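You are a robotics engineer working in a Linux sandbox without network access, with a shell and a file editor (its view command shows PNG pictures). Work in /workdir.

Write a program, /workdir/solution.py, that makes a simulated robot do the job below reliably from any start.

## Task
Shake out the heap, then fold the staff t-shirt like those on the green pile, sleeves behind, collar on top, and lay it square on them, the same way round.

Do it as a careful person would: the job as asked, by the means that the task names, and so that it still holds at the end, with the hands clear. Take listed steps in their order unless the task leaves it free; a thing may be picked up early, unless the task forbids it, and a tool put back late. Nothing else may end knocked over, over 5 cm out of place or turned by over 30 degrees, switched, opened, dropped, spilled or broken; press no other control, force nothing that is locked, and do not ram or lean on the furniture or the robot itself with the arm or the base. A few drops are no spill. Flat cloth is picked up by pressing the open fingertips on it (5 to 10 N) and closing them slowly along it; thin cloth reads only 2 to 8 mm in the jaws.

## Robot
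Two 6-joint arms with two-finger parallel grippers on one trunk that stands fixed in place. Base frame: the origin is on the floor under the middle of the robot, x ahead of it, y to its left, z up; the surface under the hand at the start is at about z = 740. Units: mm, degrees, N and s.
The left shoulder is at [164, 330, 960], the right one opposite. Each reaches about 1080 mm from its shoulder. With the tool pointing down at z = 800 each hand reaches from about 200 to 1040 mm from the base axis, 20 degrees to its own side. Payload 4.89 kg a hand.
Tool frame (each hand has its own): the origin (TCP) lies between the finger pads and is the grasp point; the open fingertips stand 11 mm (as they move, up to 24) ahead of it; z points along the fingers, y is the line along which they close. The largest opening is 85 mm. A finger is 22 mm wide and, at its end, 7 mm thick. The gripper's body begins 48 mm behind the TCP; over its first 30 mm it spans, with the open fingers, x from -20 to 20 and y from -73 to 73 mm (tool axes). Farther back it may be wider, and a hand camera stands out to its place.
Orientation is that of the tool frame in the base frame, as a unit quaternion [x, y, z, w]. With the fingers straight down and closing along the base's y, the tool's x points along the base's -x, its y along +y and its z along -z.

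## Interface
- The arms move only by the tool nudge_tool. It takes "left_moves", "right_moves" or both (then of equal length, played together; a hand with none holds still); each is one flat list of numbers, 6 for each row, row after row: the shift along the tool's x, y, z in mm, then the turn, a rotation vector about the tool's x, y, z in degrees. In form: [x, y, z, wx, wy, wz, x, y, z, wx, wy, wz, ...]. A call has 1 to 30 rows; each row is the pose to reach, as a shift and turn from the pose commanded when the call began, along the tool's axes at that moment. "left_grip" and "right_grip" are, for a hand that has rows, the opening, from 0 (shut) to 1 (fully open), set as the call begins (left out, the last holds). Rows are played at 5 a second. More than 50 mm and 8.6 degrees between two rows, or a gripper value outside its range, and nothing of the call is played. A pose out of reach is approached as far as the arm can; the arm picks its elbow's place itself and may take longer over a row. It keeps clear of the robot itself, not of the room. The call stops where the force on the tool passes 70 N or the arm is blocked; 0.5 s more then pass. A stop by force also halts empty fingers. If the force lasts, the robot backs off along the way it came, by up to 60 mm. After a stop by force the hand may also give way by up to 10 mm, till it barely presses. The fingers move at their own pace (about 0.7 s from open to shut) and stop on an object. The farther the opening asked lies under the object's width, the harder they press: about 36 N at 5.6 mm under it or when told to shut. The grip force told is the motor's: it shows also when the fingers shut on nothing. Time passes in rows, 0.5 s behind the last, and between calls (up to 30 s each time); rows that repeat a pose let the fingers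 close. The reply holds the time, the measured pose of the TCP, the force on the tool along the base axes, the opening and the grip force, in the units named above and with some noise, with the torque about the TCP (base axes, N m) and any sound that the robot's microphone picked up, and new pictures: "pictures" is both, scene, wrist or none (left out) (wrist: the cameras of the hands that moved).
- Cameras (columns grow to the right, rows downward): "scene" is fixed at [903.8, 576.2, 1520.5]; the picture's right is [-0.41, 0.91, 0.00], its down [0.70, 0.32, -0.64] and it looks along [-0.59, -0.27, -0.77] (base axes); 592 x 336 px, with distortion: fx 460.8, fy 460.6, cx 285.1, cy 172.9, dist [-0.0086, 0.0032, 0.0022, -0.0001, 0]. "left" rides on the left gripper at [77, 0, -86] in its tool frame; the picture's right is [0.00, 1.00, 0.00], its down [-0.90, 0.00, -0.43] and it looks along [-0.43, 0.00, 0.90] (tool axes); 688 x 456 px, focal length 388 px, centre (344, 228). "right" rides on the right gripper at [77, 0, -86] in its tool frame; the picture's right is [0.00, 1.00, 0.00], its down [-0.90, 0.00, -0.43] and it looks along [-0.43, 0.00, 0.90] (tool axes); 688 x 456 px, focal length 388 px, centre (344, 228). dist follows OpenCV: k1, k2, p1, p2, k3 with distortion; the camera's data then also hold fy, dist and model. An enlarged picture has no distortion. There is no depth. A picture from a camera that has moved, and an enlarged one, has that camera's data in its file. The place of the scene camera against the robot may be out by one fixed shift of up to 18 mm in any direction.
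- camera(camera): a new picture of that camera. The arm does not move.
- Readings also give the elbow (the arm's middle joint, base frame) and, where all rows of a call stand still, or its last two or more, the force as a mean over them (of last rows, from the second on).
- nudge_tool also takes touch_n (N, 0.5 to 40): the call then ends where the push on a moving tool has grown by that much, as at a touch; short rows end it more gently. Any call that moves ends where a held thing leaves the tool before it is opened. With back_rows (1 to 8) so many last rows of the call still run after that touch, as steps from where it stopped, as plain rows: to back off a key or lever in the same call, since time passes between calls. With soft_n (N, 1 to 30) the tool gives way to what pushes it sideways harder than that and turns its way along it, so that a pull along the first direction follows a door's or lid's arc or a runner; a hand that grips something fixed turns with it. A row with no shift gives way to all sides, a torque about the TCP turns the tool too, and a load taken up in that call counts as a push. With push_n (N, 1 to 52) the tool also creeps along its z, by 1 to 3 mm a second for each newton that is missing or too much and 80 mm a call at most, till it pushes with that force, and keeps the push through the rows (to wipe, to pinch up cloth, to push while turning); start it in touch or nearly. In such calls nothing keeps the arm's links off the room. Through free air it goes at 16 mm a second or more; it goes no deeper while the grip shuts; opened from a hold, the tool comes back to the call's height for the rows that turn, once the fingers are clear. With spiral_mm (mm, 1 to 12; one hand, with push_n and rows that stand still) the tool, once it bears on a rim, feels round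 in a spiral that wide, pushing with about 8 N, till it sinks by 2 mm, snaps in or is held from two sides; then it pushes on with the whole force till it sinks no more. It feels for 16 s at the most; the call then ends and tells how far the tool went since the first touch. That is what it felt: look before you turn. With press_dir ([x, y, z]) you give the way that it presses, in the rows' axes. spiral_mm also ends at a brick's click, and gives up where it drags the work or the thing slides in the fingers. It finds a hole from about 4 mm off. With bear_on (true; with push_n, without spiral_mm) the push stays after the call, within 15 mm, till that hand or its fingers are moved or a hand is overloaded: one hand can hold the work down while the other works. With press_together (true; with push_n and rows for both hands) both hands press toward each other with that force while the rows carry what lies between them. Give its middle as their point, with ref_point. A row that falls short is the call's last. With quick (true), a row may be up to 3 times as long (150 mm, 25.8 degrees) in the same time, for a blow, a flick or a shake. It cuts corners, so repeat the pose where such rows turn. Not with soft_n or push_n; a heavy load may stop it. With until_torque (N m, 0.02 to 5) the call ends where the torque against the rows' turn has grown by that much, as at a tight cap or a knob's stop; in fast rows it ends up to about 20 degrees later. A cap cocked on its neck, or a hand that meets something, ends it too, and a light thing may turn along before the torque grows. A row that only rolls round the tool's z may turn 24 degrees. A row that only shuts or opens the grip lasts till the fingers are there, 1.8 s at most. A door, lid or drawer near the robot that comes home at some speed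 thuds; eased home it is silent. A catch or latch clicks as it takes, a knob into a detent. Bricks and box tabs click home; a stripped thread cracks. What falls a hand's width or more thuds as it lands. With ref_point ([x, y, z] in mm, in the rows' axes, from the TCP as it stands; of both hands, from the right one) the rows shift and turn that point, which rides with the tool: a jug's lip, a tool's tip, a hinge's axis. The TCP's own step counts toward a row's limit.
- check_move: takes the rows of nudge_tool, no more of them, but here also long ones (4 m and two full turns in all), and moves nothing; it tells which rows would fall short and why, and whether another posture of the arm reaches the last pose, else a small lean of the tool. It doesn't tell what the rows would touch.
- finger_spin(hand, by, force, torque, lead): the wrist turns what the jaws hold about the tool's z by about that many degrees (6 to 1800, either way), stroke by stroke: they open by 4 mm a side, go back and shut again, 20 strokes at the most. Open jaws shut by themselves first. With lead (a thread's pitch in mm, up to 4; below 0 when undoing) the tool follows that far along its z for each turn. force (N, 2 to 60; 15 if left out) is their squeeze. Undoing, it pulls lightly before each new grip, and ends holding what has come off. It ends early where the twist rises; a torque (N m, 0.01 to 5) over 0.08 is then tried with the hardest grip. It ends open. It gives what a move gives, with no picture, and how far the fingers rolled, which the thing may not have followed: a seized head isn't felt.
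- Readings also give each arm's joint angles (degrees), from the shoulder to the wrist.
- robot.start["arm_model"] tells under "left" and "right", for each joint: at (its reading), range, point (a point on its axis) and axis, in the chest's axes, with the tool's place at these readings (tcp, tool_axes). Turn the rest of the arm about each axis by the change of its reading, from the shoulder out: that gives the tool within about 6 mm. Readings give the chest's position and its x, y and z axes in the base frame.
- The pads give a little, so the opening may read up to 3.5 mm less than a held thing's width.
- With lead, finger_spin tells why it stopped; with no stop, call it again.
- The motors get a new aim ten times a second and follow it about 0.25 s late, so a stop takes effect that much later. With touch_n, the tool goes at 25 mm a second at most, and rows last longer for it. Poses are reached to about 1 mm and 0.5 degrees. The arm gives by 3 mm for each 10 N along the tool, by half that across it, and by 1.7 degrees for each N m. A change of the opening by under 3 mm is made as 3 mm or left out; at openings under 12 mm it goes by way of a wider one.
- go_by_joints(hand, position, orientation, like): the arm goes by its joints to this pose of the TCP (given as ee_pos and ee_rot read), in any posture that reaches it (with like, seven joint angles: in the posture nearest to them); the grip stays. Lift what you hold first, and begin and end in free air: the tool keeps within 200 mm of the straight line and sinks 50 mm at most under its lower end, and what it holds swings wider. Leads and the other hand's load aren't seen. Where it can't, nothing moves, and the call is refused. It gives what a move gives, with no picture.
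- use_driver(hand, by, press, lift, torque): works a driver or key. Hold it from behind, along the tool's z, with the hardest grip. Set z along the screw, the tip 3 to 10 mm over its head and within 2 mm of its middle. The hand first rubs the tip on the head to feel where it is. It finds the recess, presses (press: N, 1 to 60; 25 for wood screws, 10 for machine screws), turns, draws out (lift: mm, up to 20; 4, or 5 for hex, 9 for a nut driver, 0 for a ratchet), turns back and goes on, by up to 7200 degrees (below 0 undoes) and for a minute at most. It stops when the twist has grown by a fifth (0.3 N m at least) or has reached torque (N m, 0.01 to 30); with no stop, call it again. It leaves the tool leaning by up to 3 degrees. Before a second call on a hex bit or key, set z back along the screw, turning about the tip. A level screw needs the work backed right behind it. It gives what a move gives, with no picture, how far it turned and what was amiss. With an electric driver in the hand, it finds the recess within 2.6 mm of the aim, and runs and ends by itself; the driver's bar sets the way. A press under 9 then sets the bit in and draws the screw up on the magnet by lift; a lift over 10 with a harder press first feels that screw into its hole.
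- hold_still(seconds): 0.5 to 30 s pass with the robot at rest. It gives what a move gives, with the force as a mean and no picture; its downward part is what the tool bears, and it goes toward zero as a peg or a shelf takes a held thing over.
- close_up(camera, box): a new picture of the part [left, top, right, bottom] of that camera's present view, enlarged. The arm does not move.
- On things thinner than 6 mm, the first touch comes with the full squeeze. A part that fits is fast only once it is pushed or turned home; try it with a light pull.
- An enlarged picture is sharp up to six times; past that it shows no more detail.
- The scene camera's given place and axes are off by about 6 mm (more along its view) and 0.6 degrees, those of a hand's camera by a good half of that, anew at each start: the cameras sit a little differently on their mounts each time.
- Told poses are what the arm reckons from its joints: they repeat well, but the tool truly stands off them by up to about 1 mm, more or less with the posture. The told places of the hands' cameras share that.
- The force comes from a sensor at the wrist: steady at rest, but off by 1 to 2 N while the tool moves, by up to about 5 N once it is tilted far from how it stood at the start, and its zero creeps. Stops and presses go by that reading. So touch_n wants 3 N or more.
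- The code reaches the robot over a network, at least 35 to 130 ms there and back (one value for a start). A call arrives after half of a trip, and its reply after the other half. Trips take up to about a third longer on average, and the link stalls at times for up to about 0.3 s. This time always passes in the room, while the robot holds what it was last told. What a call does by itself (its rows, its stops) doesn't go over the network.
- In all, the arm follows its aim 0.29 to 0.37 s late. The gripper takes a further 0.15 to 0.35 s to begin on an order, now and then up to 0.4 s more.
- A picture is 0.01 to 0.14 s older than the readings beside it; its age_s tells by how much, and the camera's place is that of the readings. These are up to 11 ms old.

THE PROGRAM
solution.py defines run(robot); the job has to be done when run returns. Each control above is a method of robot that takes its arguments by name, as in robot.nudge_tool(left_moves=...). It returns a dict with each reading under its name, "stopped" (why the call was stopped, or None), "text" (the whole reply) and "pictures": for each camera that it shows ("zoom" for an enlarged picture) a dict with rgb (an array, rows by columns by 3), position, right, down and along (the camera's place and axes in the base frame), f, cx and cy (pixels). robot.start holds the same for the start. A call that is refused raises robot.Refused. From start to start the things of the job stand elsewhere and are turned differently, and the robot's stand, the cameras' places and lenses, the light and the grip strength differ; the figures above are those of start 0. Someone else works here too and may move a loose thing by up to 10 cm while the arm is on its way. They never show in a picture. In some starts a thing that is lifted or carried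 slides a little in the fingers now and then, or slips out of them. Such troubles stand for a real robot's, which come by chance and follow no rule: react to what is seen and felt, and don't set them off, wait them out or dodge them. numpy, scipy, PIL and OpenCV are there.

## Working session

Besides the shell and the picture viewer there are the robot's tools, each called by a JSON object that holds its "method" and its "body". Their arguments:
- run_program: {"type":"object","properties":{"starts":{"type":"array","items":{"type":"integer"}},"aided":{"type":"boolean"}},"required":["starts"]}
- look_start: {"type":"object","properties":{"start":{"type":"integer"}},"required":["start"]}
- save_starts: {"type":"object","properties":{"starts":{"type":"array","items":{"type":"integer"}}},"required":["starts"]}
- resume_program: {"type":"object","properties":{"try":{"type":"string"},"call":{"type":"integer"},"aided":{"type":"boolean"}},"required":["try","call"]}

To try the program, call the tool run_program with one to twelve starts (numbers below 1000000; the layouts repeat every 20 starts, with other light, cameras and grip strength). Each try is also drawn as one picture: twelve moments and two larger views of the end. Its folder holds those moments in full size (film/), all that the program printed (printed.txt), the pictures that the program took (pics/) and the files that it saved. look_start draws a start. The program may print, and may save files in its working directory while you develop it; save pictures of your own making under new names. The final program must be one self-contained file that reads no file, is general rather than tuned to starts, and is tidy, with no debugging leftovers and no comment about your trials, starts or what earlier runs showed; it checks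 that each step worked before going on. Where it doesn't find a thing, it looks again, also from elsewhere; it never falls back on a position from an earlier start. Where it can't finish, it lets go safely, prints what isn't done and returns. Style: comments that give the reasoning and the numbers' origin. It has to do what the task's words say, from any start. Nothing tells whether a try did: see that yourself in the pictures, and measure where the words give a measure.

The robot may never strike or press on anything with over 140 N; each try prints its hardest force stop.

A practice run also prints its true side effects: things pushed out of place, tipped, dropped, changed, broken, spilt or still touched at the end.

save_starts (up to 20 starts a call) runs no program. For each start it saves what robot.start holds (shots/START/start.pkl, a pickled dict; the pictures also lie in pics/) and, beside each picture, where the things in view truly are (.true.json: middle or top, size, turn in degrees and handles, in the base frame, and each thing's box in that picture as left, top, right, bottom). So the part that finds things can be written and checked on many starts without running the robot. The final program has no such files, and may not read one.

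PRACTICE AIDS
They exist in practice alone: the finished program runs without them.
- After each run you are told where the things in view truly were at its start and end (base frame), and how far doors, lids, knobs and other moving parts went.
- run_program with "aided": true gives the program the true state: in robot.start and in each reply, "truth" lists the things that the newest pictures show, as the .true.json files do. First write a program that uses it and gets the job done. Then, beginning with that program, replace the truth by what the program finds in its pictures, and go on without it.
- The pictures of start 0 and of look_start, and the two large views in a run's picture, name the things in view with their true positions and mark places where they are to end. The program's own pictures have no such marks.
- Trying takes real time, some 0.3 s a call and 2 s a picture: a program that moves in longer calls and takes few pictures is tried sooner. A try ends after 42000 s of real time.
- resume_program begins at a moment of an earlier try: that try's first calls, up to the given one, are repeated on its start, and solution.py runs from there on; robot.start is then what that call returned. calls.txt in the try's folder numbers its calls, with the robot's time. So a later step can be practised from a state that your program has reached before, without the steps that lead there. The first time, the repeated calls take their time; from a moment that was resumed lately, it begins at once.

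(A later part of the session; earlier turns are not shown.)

View /tmp/a.png

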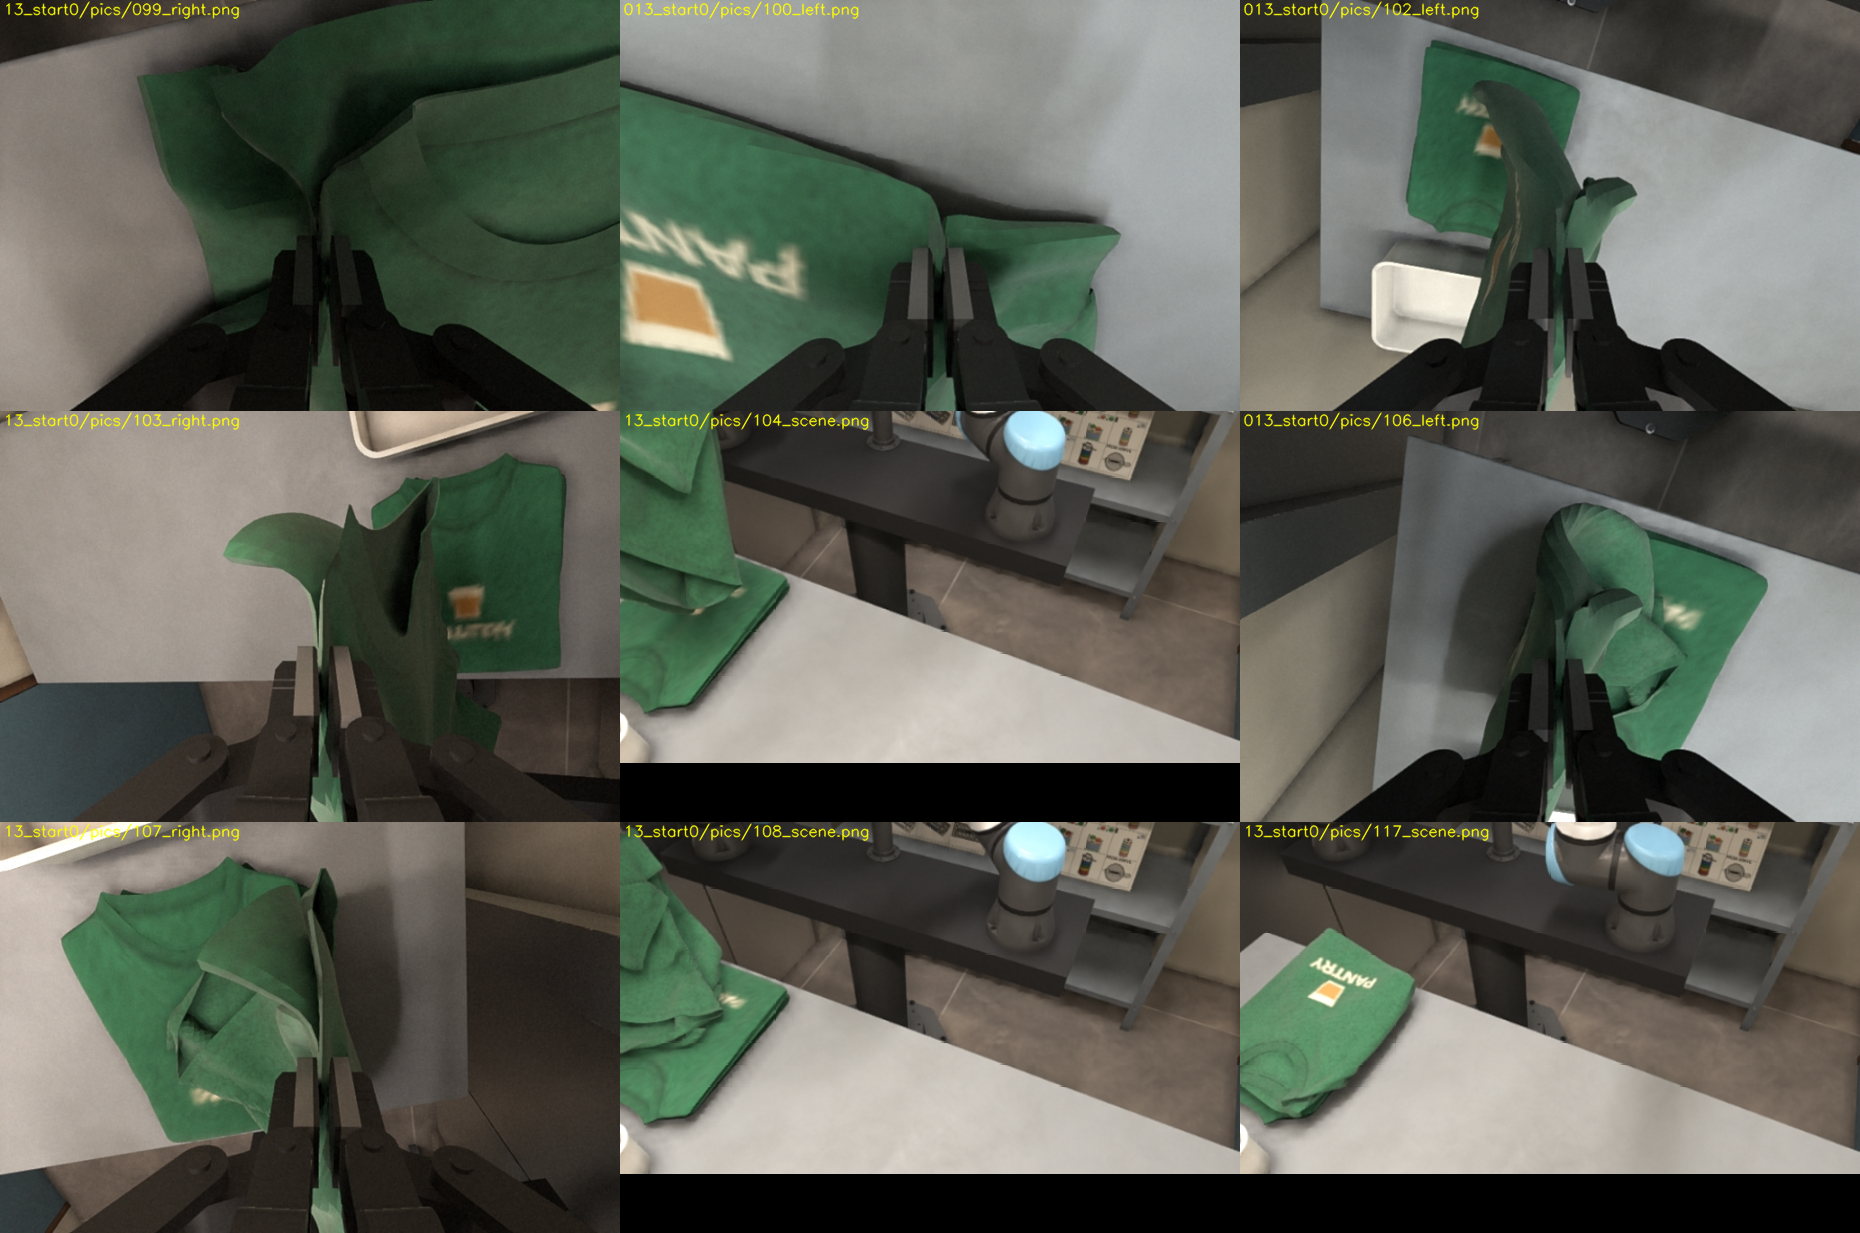

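View /tmp/b.png

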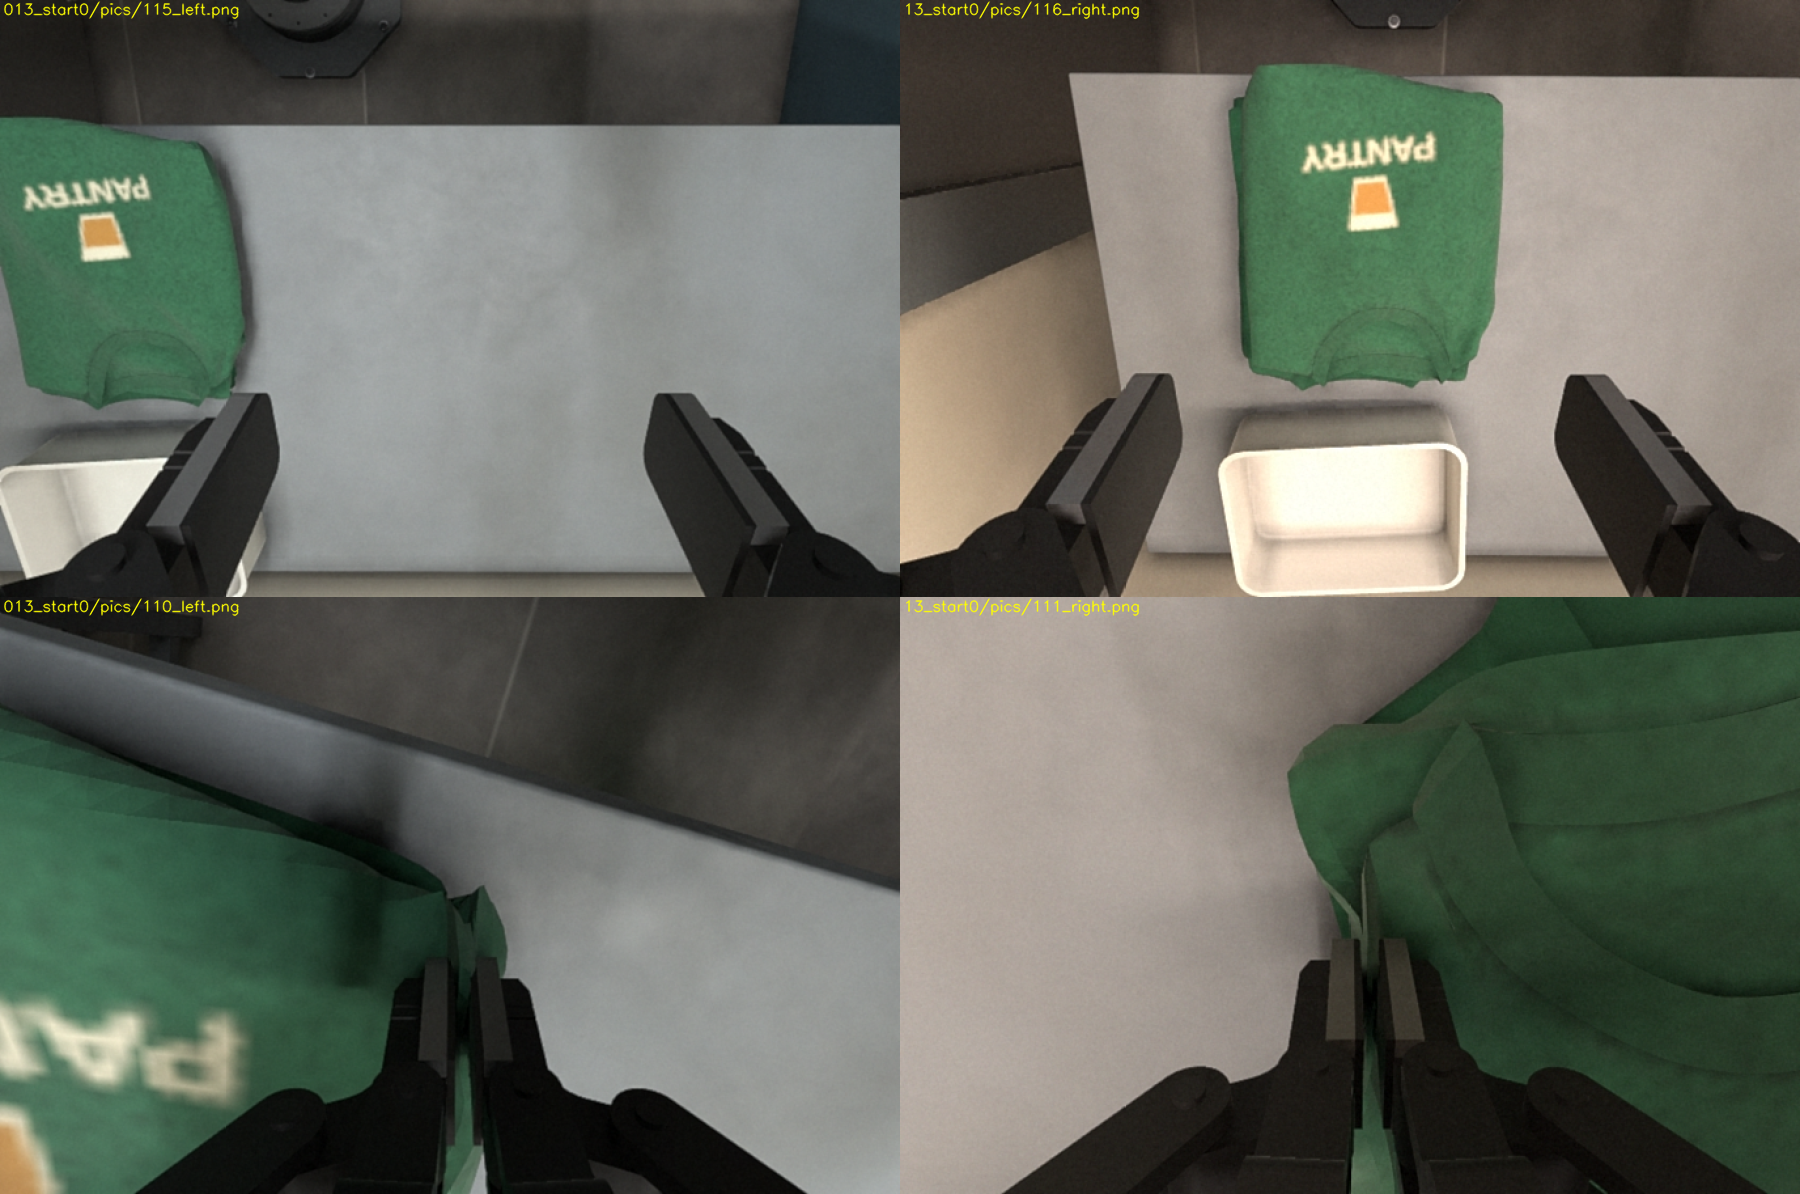

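```bash
cd /workdir; ls; ls dev runs; cat dev/p1_arms.py
```

```text
dev
pics
runs
shots
solution.py
start0
dev:
__pycache__
core.py
exp.py
fake.py
fk.sh
geo.py
lib0.py
lock_t1_0
lock_t1_1
mont.py
p1_arms.py

runs:
002_start1
003_start0
004_start1
004_start14
004_start6
004_start7
005_start0
005_start1
005_start6
005_start7
006_start0
006_start1
006_start12
006_start14
006_start15
006_start18
006_start2
006_start4
006_start5
006_start6
006_start7
006_start9
009_start0
010_start0
011_start0
012_start0
013_start0
import itertools

import cv2
import numpy as np
from scipy import ndimage, optimize
from scipy.spatial.transform import Rotation as Rot

HANDS = ("left", "right")
UP = np.array([0.0, 0.0, 1.0])
TABLE = 740.0       # height of the table top, from the task
TABLE_DEPTH = 700.0  # from its near edge to the wall behind it, measured in the pictures


def norm(v):
    return float(np.linalg.norm(v))


def unit(v):
    return np.asarray(v, float) / max(norm(v), 1e-9)


def bearing(v):
    return float(np.degrees(np.arctan2(v[1], v[0])))


def along(degrees):
    return np.array([np.cos(np.radians(degrees)), np.sin(np.radians(degrees))])


def at(xy, z):
    return np.array([xy[0], xy[1], z], float)


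def wrap(degrees, period=360.0):
    return (degrees + period / 2) % period - period / 2


# ------------------------------------------------------------------------------ the arms' shape
# Lengths are those of robot.start["arm_model"]: each arm works in an upright plane through its
# base axis, with the wrist 134 mm and the upper arm 138 mm to the inner side of that plane.
BASE = {"left": np.array([60.0, 420.0, 960.0]), "right": np.array([60.0, -420.0, 960.0])}
INNER = {"left": -1.0, "right": 1.0}
UPPER_ARM, FOREARM, WRIST_STEP, WRIST_TO_TCP = 425.0, 392.0, 100.0, 242.0
STRETCH = 798.0     # shoulder to wrist; 817 is the straight arm, which moves badly
TIP = 24.0          # the shut fingertips stand this far ahead of the TCP
# Radii of upper arm, elbow, forearm, two wrist links, gripper, fingers and camera, with the
# margin that check_move keeps between the arms included.
RADII = np.repeat([86.0, 72, 54, 54, 48, 50, 33, 20], 6)
LEANS = np.array([[0.0, 0.0]] + [amount * along(way) for amount in (10, 20, 30, 42, 56, 72)
                                 for way in range(0, 360, 30)])


def attitude(yaw, lean=(0.0, 0.0)):
    """Fingers down and closing along the bearing yaw + 90, then tipped so that they point
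    towards the level vector lean, by its length in degrees."""
    lean = np.asarray(lean, float)
    tilt = np.stack([lean[..., 1], -lean[..., 0], 0 * lean[..., 0]], -1)
    return Rot.from_rotvec(tilt, degrees=True) * Rot.from_euler("yz", [180, yaw], degrees=True)


def heading(hand, p):
    """Bearing of the arm's plane when its wrist is above p."""
    d = np.asarray(p, float)[..., :2] - BASE[hand][:2]
    offset = np.arcsin(INNER[hand] * 134 / np.maximum(np.linalg.norm(d, axis=-1), 150))
    return np.degrees(np.arctan2(d[..., 1], d[..., 0]) - offset)


def arm_shape(hand, tip, yaw, leans):
    """For each lean: points along the links, and the distance from shoulder to wrist."""
    axes = attitude(yaw, leans).as_matrix()
    x, z = axes[..., 0], axes[..., 2]
    tcp = tip - TIP * z
    wrist = tcp - WRIST_TO_TCP * z
    a = np.radians(heading(hand, wrist))
    normal = np.stack([-np.sin(a), np.cos(a), 0 * a], -1)
    step = np.cross(z, normal)
    middle = wrist - WRIST_STEP * step / np.linalg.norm(step, axis=-1, keepdims=True)
    first = middle - 134 * INNER[hand] * normal
    stretch = np.linalg.norm(first - BASE[hand], axis=-1, keepdims=True)
    out, span = (first - BASE[hand]) / stretch, np.minimum(stretch, UPPER_ARM + FOREARM)
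    foot = (UPPER_ARM ** 2 - FOREARM ** 2 + span ** 2) / (2 * span)
    elbow = BASE[hand] + foot * out + np.sqrt(np.maximum(UPPER_ARM ** 2 - foot ** 2, 0)) * np.cross(out, normal)
    inner = 138 * INNER[hand] * normal
    links = [(BASE[hand] + inner, elbow + inner), (elbow + inner, elbow), (elbow, first), (first, middle),
             (middle, wrist), (wrist - 20 * z, tcp - 70 * z), (tcp - 70 * z, tcp + 10 * z),
             (tcp - 86 * z, tcp - 86 * z + 77 * x)]
    return np.stack([p + t * (q - p) for p, q in links for t in np.linspace(0, 1, 6)], 1), stretch[:, 0]


def gap(one, other):
    """Room left between two arms given as points along their links."""
    return float((np.linalg.norm(one[:, None] - other[None], axis=2) - RADII[:, None] - RADII[None]).min())


class Setback(Exception):
    """A step did not come out as planned; the job looks again and goes on from what it sees."""


class Arms:
    """Moves the fingertips along way points, and leans each tool as reach and room demand."""

    def __init__(self, robot):
        self.robot, self.last = robot, robot.start
        self.wall = 1e4
        self.aim, self.now = {}, {}
        for hand in HANDS:
            self.take_reading(hand, 0.0)

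    def take_reading(self, hand, yaw_near):
        p, turn = np.array(self.last[hand + "_ee_pos"], float), Rot.from_quat(self.last[hand + "_ee_rot"])
        z = turn.apply(UP)
        lean = unit(z[:2]) * np.degrees(np.arccos(np.clip(-z[2], -1, 1)))
        yaw = np.degrees((attitude(0, lean).inv() * turn).as_rotvec()[2]) * -1
        self.aim[hand] = (p, turn)
        self.now[hand] = (p + TIP * z, yaw_near + wrap(yaw - yaw_near), lean)

    def tip(self, hand):
        return self.now[hand][0]

    def width(self, hand):
        return self.last[hand + "_grip_width"]

    def force(self, hand):
        return np.array(self.last[hand + "_force"], float)

    def picture(self, camera):
        return self.robot.camera(camera=camera)["pictures"][camera]

    def strain(self, hand, tip, yaw, leans):
        """How far each lean breaks the limits of one arm (0 where it keeps them), and the arm's shape."""
        shape, stretch = arm_shape(hand, tip, yaw, leans)
        wrist = shape[:, 29]
        bad = np.maximum(stretch - STRETCH, 0)
        # A wrist near its own base axis swings the elbow about, towards the room's fittings.
        bad += np.maximum(300 - np.linalg.norm((wrist - BASE[hand])[:, :2], axis=1), 0)
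        bad += np.maximum(np.abs(yaw - heading(hand, wrist)) - 168, 0) * 5   # the last joint ends at 175
        bad += np.maximum((shape[..., 0] + RADII).max(1) - self.wall, 0)
        bad += np.maximum(TABLE + 45 - shape[:, -1, 2], 0)                   # the camera stays off the table
        return bad, shape

    def choose_leans(self, goal, before):
        """The least leans, and the least change of them, with which both arms are in reach and clear."""
        options = {}
        for hand in HANDS:
            tip, yaw, lean = goal[hand]
            leans = np.vstack([LEANS, before[hand][2]]) if lean is None else np.array([lean], float)
            bad, shape = self.strain(hand, tip, yaw, leans)
            cost = 5 * bad + np.linalg.norm(leans, axis=1) + 0.6 * np.linalg.norm(leans - before[hand][2], axis=1)
            options[hand] = [(cost[k], leans[k], shape[k]) for k in np.argsort(cost)[:30]]
        best = (np.inf,)
        for left, right in sorted(itertools.product(*options.values()), key=lambda pair: pair[0][0] + pair[1][0]):
            if left[0] + right[0] >= best[0]:
                break
            cost = left[0] + right[0] + 3 * max(45 - gap(left[2], right[2]), 0)
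            if cost < best[0]:
                best = (cost, left[1], right[1])
        return {hand: (*goal[hand][:2], lean) for hand, lean in zip(HANDS, best[1:])}

    def plan(self, ways):
        """Rows for way points. A way point gives (tip, yaw) or (tip, yaw, lean) for a hand or both,
        and the speed in mm/s or the least number of rows."""
        now, rows = dict(self.now), []
        for way in ways:
            start, speed = now, way.get("speed", 600.0)
            goal = {h: (np.array(way[h][0], float), way[h][1], (*way[h], None)[2]) if h in way else start[h]
                    for h in HANDS}
            length = max(norm(goal[h][0] - start[h][0]) for h in HANDS)
            turn = max(abs(goal[h][1] - start[h][1]) for h in HANDS)
            count = max(int(np.ceil(max(5 * length / speed, turn / 20))), way.get("rows", 1))
            stages = min(count, int(np.ceil(max(length / 130, turn / 40, 1))))
            for stage in range(1, stages + 1):
                done = round(count * stage / stages)
                between = {}
                for h in HANDS:
                    tip, yaw = (a + (b - a) * done / count for a, b in zip(start[h][:2], goal[h][:2]))
                    free = goal[h][2] is None or (h in way and stage < stages)
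                    between[h] = (tip, yaw, None if free else np.array(goal[h][2], float))
                end = self.choose_leans(between, now)
                swing = max(np.hypot(end[h][1] - now[h][1], norm(end[h][2] - now[h][2])) for h in HANDS)
                steps = max(done - round(count * (stage - 1) / stages), int(np.ceil(swing / 23)))
                rows += [{h: tuple(a + (b - a) * k / steps for a, b in zip(now[h], end[h])) for h in HANDS}
                         for k in range(1, steps + 1)]
                now = end
        return rows

    def move(self, *ways, grip=None, tag="move", **options):
        """Plays the way points; grip gives openings in mm. Raises Setback if the arms did not get there."""
        hands = [h for h in HANDS if any(h in way for way in ways) or h in (grip or {})]
        rows = self.plan(ways)
        for first in range(0, len(rows), 30):
            part, call, aims = rows[first:first + 30], dict(options), {}
            for hand in hands:
                p0, turn0 = self.aim[hand]
                poses = [(p0, turn0)]
                for tip, yaw, lean in (row[hand] for row in part):
                    turn = attitude(yaw, lean)
                    poses.append((tip - TIP * turn.apply(UP), turn))
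                call[hand + "_moves"] = [float(v) for p, turn in poses[1:] for v in (
                    *turn0.inv().apply(p - p0), *(turn0.inv() * turn).as_rotvec(degrees=True))]
                if any(norm(b[0] - a[0]) > 49.9 or np.degrees((a[1].inv() * b[1]).magnitude()) > 8.5
                       for a, b in zip(poses, poses[1:])):
                    call["quick"] = True
                if hand in (grip or {}):
                    call[hand + "_grip"] = grip[hand] / 85
                aims[hand] = poses[-1]
            self.last = self.robot.nudge_tool(**call)
            self.note(tag)
            if self.last["stopped"] or "out of reach" in self.last["text"]:
                for hand in hands:
                    self.take_reading(hand, self.now[hand][1])
                if self.last["stopped"] or any(norm(self.aim[h][0] - aims[h][0]) > 15 for h in hands):
                    raise Setback("a move was cut short: %s" % (self.last["stopped"] or "out of reach"))
            else:
                self.aim.update(aims)
                self.now.update({hand: part[-1][hand] for hand in hands})

    def note(self, tag):
        pass
```

```bash
cd /workdir; cat dev/exp.py; cat solution.py
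```

```text
import sys, os, time, pickle
sys.path.insert(0,'/workdir/dev')
from core import Map, show, tip_ahead
from p1_arms import *
class DevArms(Arms):
    def __init__(s,robot):
        super().__init__(robot); s.out=open('log.txt','w'); s.t0=time.time(); s.n=0; s.log=[]
    def note(s,tag):
        l=s.last; s.n+=1
        print(f"[{s.n} {tag}] t={l['t']:.1f} real={time.time()-s.t0:.0f}",*[f"{h[0]}:{np.round(l[h+'_ee_pos']).astype(int).tolist()} F{l[h+'_force']} w{l[h+'_grip_width']}" for h in HANDS],file=s.out,flush=True)
        ex=[x for x in l['text'].split('\n') if x and not x.startswith(('left_','right_','chest','t:','stops so')) and 'joints allow' not in x]
        if ex: print('    ',ex,file=s.out,flush=True)
    def picture(s,c,tag=''):
        r=s.robot.camera(camera=c); s.n+=1; p=r['pictures'][c]
        s.log.append((tag,c,p,r.get('truth'),s.n)); return p
    def save(s): pickle.dump(s.log,open('log.pkl','wb'))
class Exp:
    def __init__(s,robot):
        s.a=DevArms(robot); s.yaw={h:0. for h in HANDS}; s.k=0
    def say(s,*x): print(*x,file=s.a.out,flush=True)
    def truth(s,n=3):
        for e in s.a.log[::-1][:n]:
            for t in e[3] or []:
                if 'staff' in t['name']:
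                    s.say('   truth',{k:t[k] for k in t if k not in('name','box')}); return t
    def draw(s,m,tag,marks=()):
        t=s.truth(); marks=list(marks)
        if t: marks+=[(q,'HHSSN'[k]+str(k)) for k,q in enumerate(t['own_corners']+[t['neck']])]
        s.k+=1; cv2.imwrite(f'v{s.k:02d}_{tag}.png',show(m,marks)); s.a.save(); return t
    def line(s,mid,b,z,speed=450.,rows=1,span=None):
        v=along(b)*(span or s.span)/2
        return dict(speed=speed,rows=rows,**{h:(at(np.array(mid)+k*v,z),s.yaw[h]+b-s.b0) for h,k in (('left',1),('right',-1))})
    def pinch(s,targets,w=44.,z=TABLE,press=0.5):
        a=s.a; on={}
        for h,(xy,yaw) in targets.items():
            s.yaw[h]=yaw
            for pitch in sorted(range(-32,33,2),key=abs):
                lean=pitch*along(yaw); tip=at(xy,z+press+11*abs(np.sin(np.radians(pitch)))-(TIP-tip_ahead(w)))
                if a.strain(h,tip+[0,0,30],yaw,lean[None])[0][0]<3: break
            on[h]=(tip,yaw,lean); s.say('   pinch',h,np.round(xy),round(yaw),pitch)
        if len(targets)==2:
            d=np.array(targets['left'][0])-targets['right'][0]; s.span=norm(d); s.b0=bearing(d); s.mid=targets['right'][0]+d/2
        up=lambda d,n=3,**k:dict({h:(t+[0,0,d],y,l)[:n] for h,(t,y,l) in on.items()},**k)
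        a.move(up(130,2),up(40,speed=400),grip={h:w for h in targets},tag='over')
        a.move(up(12,speed=150),up(0,speed=40),tag='on')
        a.move(up(3,rows=2),up(0,rows=2),up(3,rows=2),up(40,speed=120),grip={h:0 for h in targets},tag='close')
        for h in targets: a.picture(h,'held')
        assert all(a.width(h)>1 for h in targets),'missed'
    def release(s,w=30):
        a=s.a; now=dict(a.now); up=lambda d,n=3,**k:dict({h:(t+[0,0,d],y,l)[:n] for h,(t,y,l) in now.items()},**k)
        for h in HANDS: a.picture(h,'laid')
        a.move(up(2,rows=2),up(20,speed=50),up(100,2,speed=250),grip={h:w for h in HANDS},tag='release')
    def look(s,left,right,z=TABLE+3):
        a=s.a
        a.move(dict(left=(left,0,(-10,0)),right=(right,0,(-6,0))),grip={h:85 for h in HANDS},tag='look')
        pics=[a.picture(h,'look') for h in HANDS]; a.picture('scene','look')
        return Map(pics,z)
import sys, os
sys.path.insert(0,'/workdir/dev')
from exp import *
x0=370.; yp=56.
def test(s):
    a=s.a; A=np.array
    a.wall=x0+700
    s.pinch({'right':(A([822.,112]),80),'left':(A([440.,143]),45)})
    s.b0%=360; s.span=452; yc=yp+165+226
    a.move(s.line(s.mid+[-30,60],170,TABLE+350,span=400),s.line([x0+110,yc-60],115,TABLE+660),s.line([x0-45,yc],90,TABLE+640),s.line([x0-45,yc],90,TABLE+640,rows=2),tag='hang')
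    for c in ('left','right','scene'): a.picture(c,'hang')
    s.truth(); end=A([x0+560,yp+80+222]); b=81; v=along(b-90)
    a.move(s.line([x0-45,yc],90,TABLE+200),s.line(end-450*v,b,TABLE+70,300),s.line(end-20*v,b,TABLE+35,300),s.line(end,b,TABLE+14,100),tag='drag')
    s.release(40)
    t=s.draw(s.look([470,620,1306],[450,60,1276]),'long')
    mid=end-287*v
    if t: mid=mid+along(b)*((A(t['neck'][:2])-end)@along(b))*0.45
    s.pinch({'right':(mid-228*along(b),b),'left':(mid+228*along(b),b)})
    s.span+=4; yc=yp+150+228
    a.move(s.line([x0+100,yc],85,TABLE+380),s.line([x0-45,yc],90,TABLE+380),s.line([x0-45,yc],90,TABLE+380,rows=2),tag='hang')
    for c in ('left','right','scene'): a.picture(c,'hang')
    xf=x0+365
    a.move(s.line([x0-45,yc],90,TABLE+120),s.line([x0+60,yc],90,TABLE+50,300),s.line([xf-20,yc],90,TABLE+30,300),s.line([xf,yc],90,TABLE+10,100),tag='drag')
    s.release(30)
    s.draw(s.look([470,560,1306],[450,30,1276]),'hem')
    s.pinch({'right':(A([xf-272,yc-143]),-12),'left':(A([xf-14,yc-143]),-164)})
    s.span+=4; zp=779.; xm=399+18+s.span/2; yL=49-6; yR=49-286
    a.move(s.line(s.mid+[0,-30],10,TABLE+300),s.line([xm,180],35,zp+540),s.line([xm,110],90,zp+540),s.line([xm,yR+222],150,zp+530),
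           s.line([xm,yR+222],180,zp+520),s.line([xm,yR+222],180,zp+520,rows=4),tag='hang')
    for c in ('left','right','scene'): a.picture(c,'hang')
    s.truth()
    a.move(s.line([xm,yR+230],180,zp+500,200),s.line([xm,yR],180,zp+290,250),tag='dip')
    for c in ('left','right','scene'): a.picture(c,'dip')
    a.move(s.line([xm,yR+150],180,zp+190,250),s.line([xm,yL],180,zp+45,200),s.line([xm,yL],180,zp+16,100),tag='lay')
    s.release(30)
    s.draw(s.look([470,350,1306],[480,-94,1250],790),'final')
def run(robot):
    s=Exp(robot)
    try: test(s)
    finally: s.a.save()
```

```bash
cd /workdir; cat dev/core.py
```

```text
import time, pickle, os
import numpy as np, cv2
from scipy import ndimage, optimize
from scipy.spatial.transform import Rotation as Rot

HANDS=('left','right')
UP=np.array([0.,0.,1.])
TABLE=740.
BASE={'left':np.array([60.,420,960]),'right':np.array([60.,-420,960])}
SIDESTEP={'left':-134.,'right':134.}
def unit(v):
    v=np.asarray(v,float); return v/max(np.linalg.norm(v),1e-9)
def norm(v): return float(np.linalg.norm(v))
def bearing(v): return float(np.degrees(np.arctan2(v[1],v[0])))
def along(a): return np.array([np.cos(np.radians(a)),np.sin(np.radians(a))])
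def at(xy,z): return np.array([xy[0],xy[1],z],float)
def wrap(a,period=360.): return (a+period/2)%period-period/2
def down(yaw=0.,pitch=0.,roll=0.):
    return Rot.from_euler('yxz',[180-pitch,roll,yaw],degrees=True)
def heading(h,p):
    d=np.asarray(p,float)[:2]-BASE[h][:2]
    return bearing(d)-np.degrees(np.arcsin(SIDESTEP[h]/max(norm(d),200.)))
def extension(h,p,R):
    z=R.apply(UP); c=np.asarray(p,float)-242*z
    n=at(along(heading(h,c)+90),0)
    return norm(c-BASE[h]-SIDESTEP[h]*n-100*unit(np.cross(z,n)))
def leaned(h,p,yaw,limit=795.):
    axis=at(along(heading(h,p)-90),0)
    options=[Rot.from_rotvec(axis*t,degrees=True)*down(yaw) for t in range(0,100,2)]
    ext=np.array([extension(h,p,R) for R in options])
    return options[int(np.argmax(ext<=limit)) if ext.min()<=limit else int(np.argmin(ext))]
def tip_ahead(w): return 24-57+np.sqrt(57**2-(w/2-5.3)**2)

class Halted(Exception): pass

class Arms:
    def __init__(s,robot):
        s.robot=robot; s.last=robot.start; s.aim={h:s.pose(h) for h in HANDS}; s.t0=time.time(); s.log=[]; s.n=0
    def pose(s,h): return np.array(s.last[h+'_ee_pos'],float),Rot.from_quat(s.last[h+'_ee_rot'])
    def width(s,h): return s.last[h+'_grip_width']
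    def force(s,h): return np.array(s.last[h+'_force'],float)
    def note(s,tag):
        l=s.last
        print(f"[{s.n} {tag}] t={l['t']:.1f} real={time.time()-s.t0:.0f}",*[f"{h[0]}:{np.round(l[h+'_ee_pos']).astype(int).tolist()} F{l[h+'_force']} w{l[h+'_grip_width']}" for h in HANDS],file=s.out,flush=True)
        ex=[x for x in l['text'].split('\n') if not x.startswith(('left_','right_','chest','t:')) and 'joints allow' not in x]
        if ex: print('    ',ex,file=s.out,flush=True)
    def move(s,*legs,grip=None,tag='move',**options):
        """legs: dicts with left/right poses, and speed (mm/s) or rows"""
        hands=[h for h in HANDS if any(h in leg for leg in legs) or h in (grip or {})]
        now={h:s.aim[h] for h in hands}; rows=[]
        for leg in legs:
            goal={h:leg.get(h,now[h]) for h in hands}
            turn={h:(now[h][1].inv()*goal[h][1]).as_rotvec() for h in hands}
            speed=leg.get('speed',600.)
            n=max(max(norm(goal[h][0]-now[h][0])/(speed/5),np.degrees(norm(turn[h]))/(22. if speed>250 else 8.)) for h in hands)
            n=max(int(np.ceil(n)),leg.get('rows',1))
            rows+=[{h:(now[h][0]+(goal[h][0]-now[h][0])*k/n,now[h][1]*Rot.from_rotvec(turn[h]*k/n)) for h in hands} for k in range(1,n+1)]
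            now=goal
        for first in range(0,len(rows),30):
            part=rows[first:first+30]; args=dict(options)
            for h in hands:
                p0,R0=s.aim[h]
                poses=[(np.maximum(r[h][0],[-1e9,-1e9,TABLE+10]),r[h][1]) for r in part]
                args[h+'_moves']=[float(v) for p,R in poses for v in (*R0.inv().apply(p-p0),*(R0.inv()*R).as_rotvec(degrees=True))]
                if any(norm(b[0]-a[0])>49.9 or np.degrees((a[1].inv()*b[1]).magnitude())>8.5 for a,b in zip([s.aim[h]]+poses,poses)): args['quick']=True
                if grip and h in grip: args[h+'_grip']=float(grip[h])/85
            s.last=s.robot.nudge_tool(**args); s.n+=1
            short=bool(s.last['stopped']) or 'out of reach' in s.last['text']
            for h in hands: s.aim[h]=s.pose(h) if short or 'push_n' in args else part[-1][h]
            s.note(tag)
            if s.last['stopped']: return False
        return True
    def picture(s,c,tag=''):
        for _ in range(3):
            r=s.robot.camera(camera=c); s.n+=1; p=r['pictures'][c]
            if p['rgb'].mean()>30: break
            print('dark',c,p['rgb'].mean(),file=s.out)
        s.log.append((tag,c,p,r.get('truth'),s.n)); return p
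    def save(s): pickle.dump(s.log,open('log.pkl','wb'))

# ---------------------------------------------------------------- seeing
CELL=2.
GX=np.arange(100,1250,CELL); GY=np.arange(-600,1300,CELL)
def to_mm(rc): return np.asarray(rc,float)*CELL+[GX[0],GY[0]]
def to_cell(xy): return (np.asarray(xy,float)[...,:2]-[GX[0],GY[0]])/CELL
def project(pic,P):
    d=np.asarray(P,float)-pic['position']; z=np.maximum(d@pic['along'],1e-3)
    return np.stack([pic['cx']+pic['f']*(d@pic['right'])/z,pic['cy']+pic['f']*(d@pic['down'])/z],-1)
def clear_of_fingers(shape):
    m=np.ones(shape[:2],np.uint8)
    finger=np.array([(168,272),(220,272),(228,345),(185,456),(0,456),(0,408),(50,394),(95,358),(135,303)])
    cv2.fillPoly(m,[finger,finger*[-1,1]+[shape[1],0]],0)
    m[:2]=m[-2:]=0; m[:,:2]=m[:,-2:]=0
    return m
def top_view(pic,z):
    X,Y=np.meshgrid(GX,GY,indexing='ij')
    P=np.stack([X,Y,np.full_like(X,z)],-1)
    uv=np.clip(project(pic,P),-50,2000).astype(np.float32)
    rgb=cv2.remap(pic['rgb'].astype(np.float32),uv[...,0],uv[...,1],cv2.INTER_LINEAR)
    seen=cv2.remap(clear_of_fingers(pic['rgb'].shape),uv[...,0],uv[...,1],cv2.INTER_NEAREST)>0
    d=P-pic['position']; steep=-d[...,2]/np.linalg.norm(d,axis=-1)
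    return rgb,seen*steep
def greenness(rgb):
    a=cv2.GaussianBlur(rgb,(0,0),0.8)
    return (a[...,1]-np.maximum(a[...,0],a[...,2]))/(a.sum(2)+10)
class Map:
    def __init__(s,pics,z=TABLE+3):
        views=[top_view(p,z) for p in pics]
        best=np.argmax([w for _,w in views],0)
        s.rgb=np.take_along_axis(np.array([v for v,_ in views]),best[None,...,None],0)[0]
        s.seen=np.max([w for _,w in views],0)>0
        s.g=np.take_along_axis(np.array([greenness(v) for v,_ in views]),best[None],0)[0]*s.seen
        s.green=ndimage.binary_opening(s.g>0.055,iterations=1)
def blobs(mask,least=5000.):
    lab,n=ndimage.label(mask); size=ndimage.sum(mask,lab,range(1,n+1))*CELL**2
    return [ndimage.binary_fill_holes(lab==k+1) for k in np.argsort(-size) if size[k]>least]
def outline(mask):
    c=max(cv2.findContours(mask.astype(np.uint8),cv2.RETR_EXTERNAL,cv2.CHAIN_APPROX_NONE)[0],key=len)
    return to_mm(c[:,0,::-1])
def points(mask): return to_mm(np.argwhere(mask))
def near_edge(pics):
    found=[]
    for p in pics:
        rgb,w=top_view(p,TABLE); v=np.log(cv2.blur(rgb.sum(2),(9,1))+10)
        step=(v[4:]-v[:-4])*(w[4:]>0)*(w[:-4]>0)*(greenness(rgb)[4:]<.04)
        step[GX[2:-2]>650]=0
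        for j in range(0,len(GY),5):
            i=int(np.argmax(ndimage.uniform_filter1d(step[:,j],3)))
            if step[i,j]>0.3: found.append(GX[i+2])
    found=np.array(found); mode=found[np.argmax([(abs(found-f)<8).sum() for f in found])]
    return float(found[abs(found-mode)<12].mean())
def corners(mask,radius=45.,most=0.38):
    """(tip, inward unit vector, share of the disc covered)"""
    line=outline(mask); r=int(radius/CELL); yy,xx=np.mgrid[-r:r+1,-r:r+1]; disc=(xx**2+yy**2<=r*r).astype(np.float32)
    share=cv2.filter2D(mask.astype(np.float32),-1,disc/disc.sum())
    c=np.round(to_cell(line)).astype(int); v=share[c[:,0],c[:,1]]; P=points(mask); out=[]
    for k in np.argsort(v):
        if v[k]>most: break
        if all(norm(line[k]-o[0])>radius for o in out):
            out.append((line[k],unit(P[np.linalg.norm(P-line[k],axis=1)<radius].mean(0)-line[k]),float(v[k])))
    return out
def show(m,marks=(),box=(200,1150,-450,1150),lines=()):
    im=np.clip(m.rgb*m.seen[...,None],0,255).astype(np.uint8)[:,:,::-1].copy()
    for l,col in lines: cv2.polylines(im,[np.round(to_cell(l)[:,::-1]*8).astype(np.int32)],True,col,1,cv2.LINE_AA,3)
    a=to_cell([box[0],box[2]]).astype(int); b=to_cell([box[1],box[3]]).astype(int)
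    im=im[a[0]:b[0],a[1]:b[1]][::-1,::-1].copy()
    px=lambda p:(int((box[3]-p[1])/CELL),int((box[1]-p[0])/CELL))
    for x in range(-(-box[0]//100)*100,box[1],100):
        cv2.putText(im,str(x),(2,px((x,0))[1]+4),0,.3,(0,255,255))
        for y in range(-(-box[2]//100)*100,box[3],100): cv2.circle(im,px((x,y)),0,(0,255,255),-1)
    for y in range(-(-box[2]//100)*100,box[3],100): cv2.putText(im,str(y),(px((0,y))[0]-10,im.shape[0]-3),0,.3,(0,255,255))
    for p,t in marks: cv2.circle(im,px(p),2,(255,0,255),-1); cv2.putText(im,str(t),(px(p)[0]+4,px(p)[1]-2),0,.4,(255,0,255))
    return im
def roughness(m,mask,p,radius=45.):
    v=np.log(cv2.GaussianBlur(m.rgb[...,1],(0,0),0.8)+5); g=np.hypot(*np.gradient(v))
    inner=ndimage.binary_erosion(mask,iterations=3); P=np.argwhere(inner); P=P[np.linalg.norm(to_mm(P)-p,axis=1)<radius]
    return float(np.mean(g[P[:,0],P[:,1]])) if len(P) else 1.
def footprint(pics,z=TABLE+5):
    views=[top_view(p,z) for p in pics]
    ok=np.all([(greenness(v)>0.055)|(w==0) for v,w in views],0)
    return ok
YAW0={'left':30.,'right':45.}
def pinch_pose(h,xy,close_along,slack=45):
    """yaw, pitch for a pinch that closes along the given bearing"""
    best=None
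    for off in range(-slack,slack+1,5):
        yaw=wrap(close_along-90+off-YAW0[h],180)+YAW0[h]
        for pitch in sorted(range(-30,31,2),key=abs):
            R=down(yaw,pitch); e=extension(h,at(xy,TABLE+3)-22*R.apply(UP),R)
            cost=abs(pitch)+0.5*abs(off)+10*max(0,e-797)
            if best is None or cost<best[0]: best=(cost,yaw,pitch)
            if e<=797: break
    return best[1:]

# ---------------------------------------------------------------- arm shape
def links(h,p,R):
    """capsules (a, b, radius) of one arm"""
    z=R.apply(UP); c=np.asarray(p,float)-242*z
    f=at(along(heading(h,c)),0); side=np.sign(SIDESTEP[h]); n=np.cross(UP,f)
    w2=c-100*unit(np.cross(z,n)); w1=w2-SIDESTEP[h]*n
    d=w1-BASE[h]; L=min(norm(d),816.); e=unit(d)
    a=(425**2-392**2+L*L)/(2*L); elbow=BASE[h]+a*e+np.sqrt(max(425**2-a*a,0))*np.cross(e,n)
    o=138*side*n
    return [(BASE[h]+o,elbow+o,86),(elbow+o,elbow,72),(elbow,w1,54),(w1,w2,54),(w2,c,48),(c-20*z,p-70*z,50),(p-70*z,p+10*z,33),(p-86*z,p+R.apply([77,0,-86]),20)]
def gap(left,right):
    t=np.linspace(0,1,9)[:,None]
    A,B=[(np.concatenate([a+t*(b-a) for a,b,_ in L]),np.repeat([r for *_,r in L],9)) for L in (links('left',*left),links('right',*right))]
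    return float((np.linalg.norm(A[0][:,None]-B[0][None],axis=2)-A[1][:,None]-B[1][None]).min())
```

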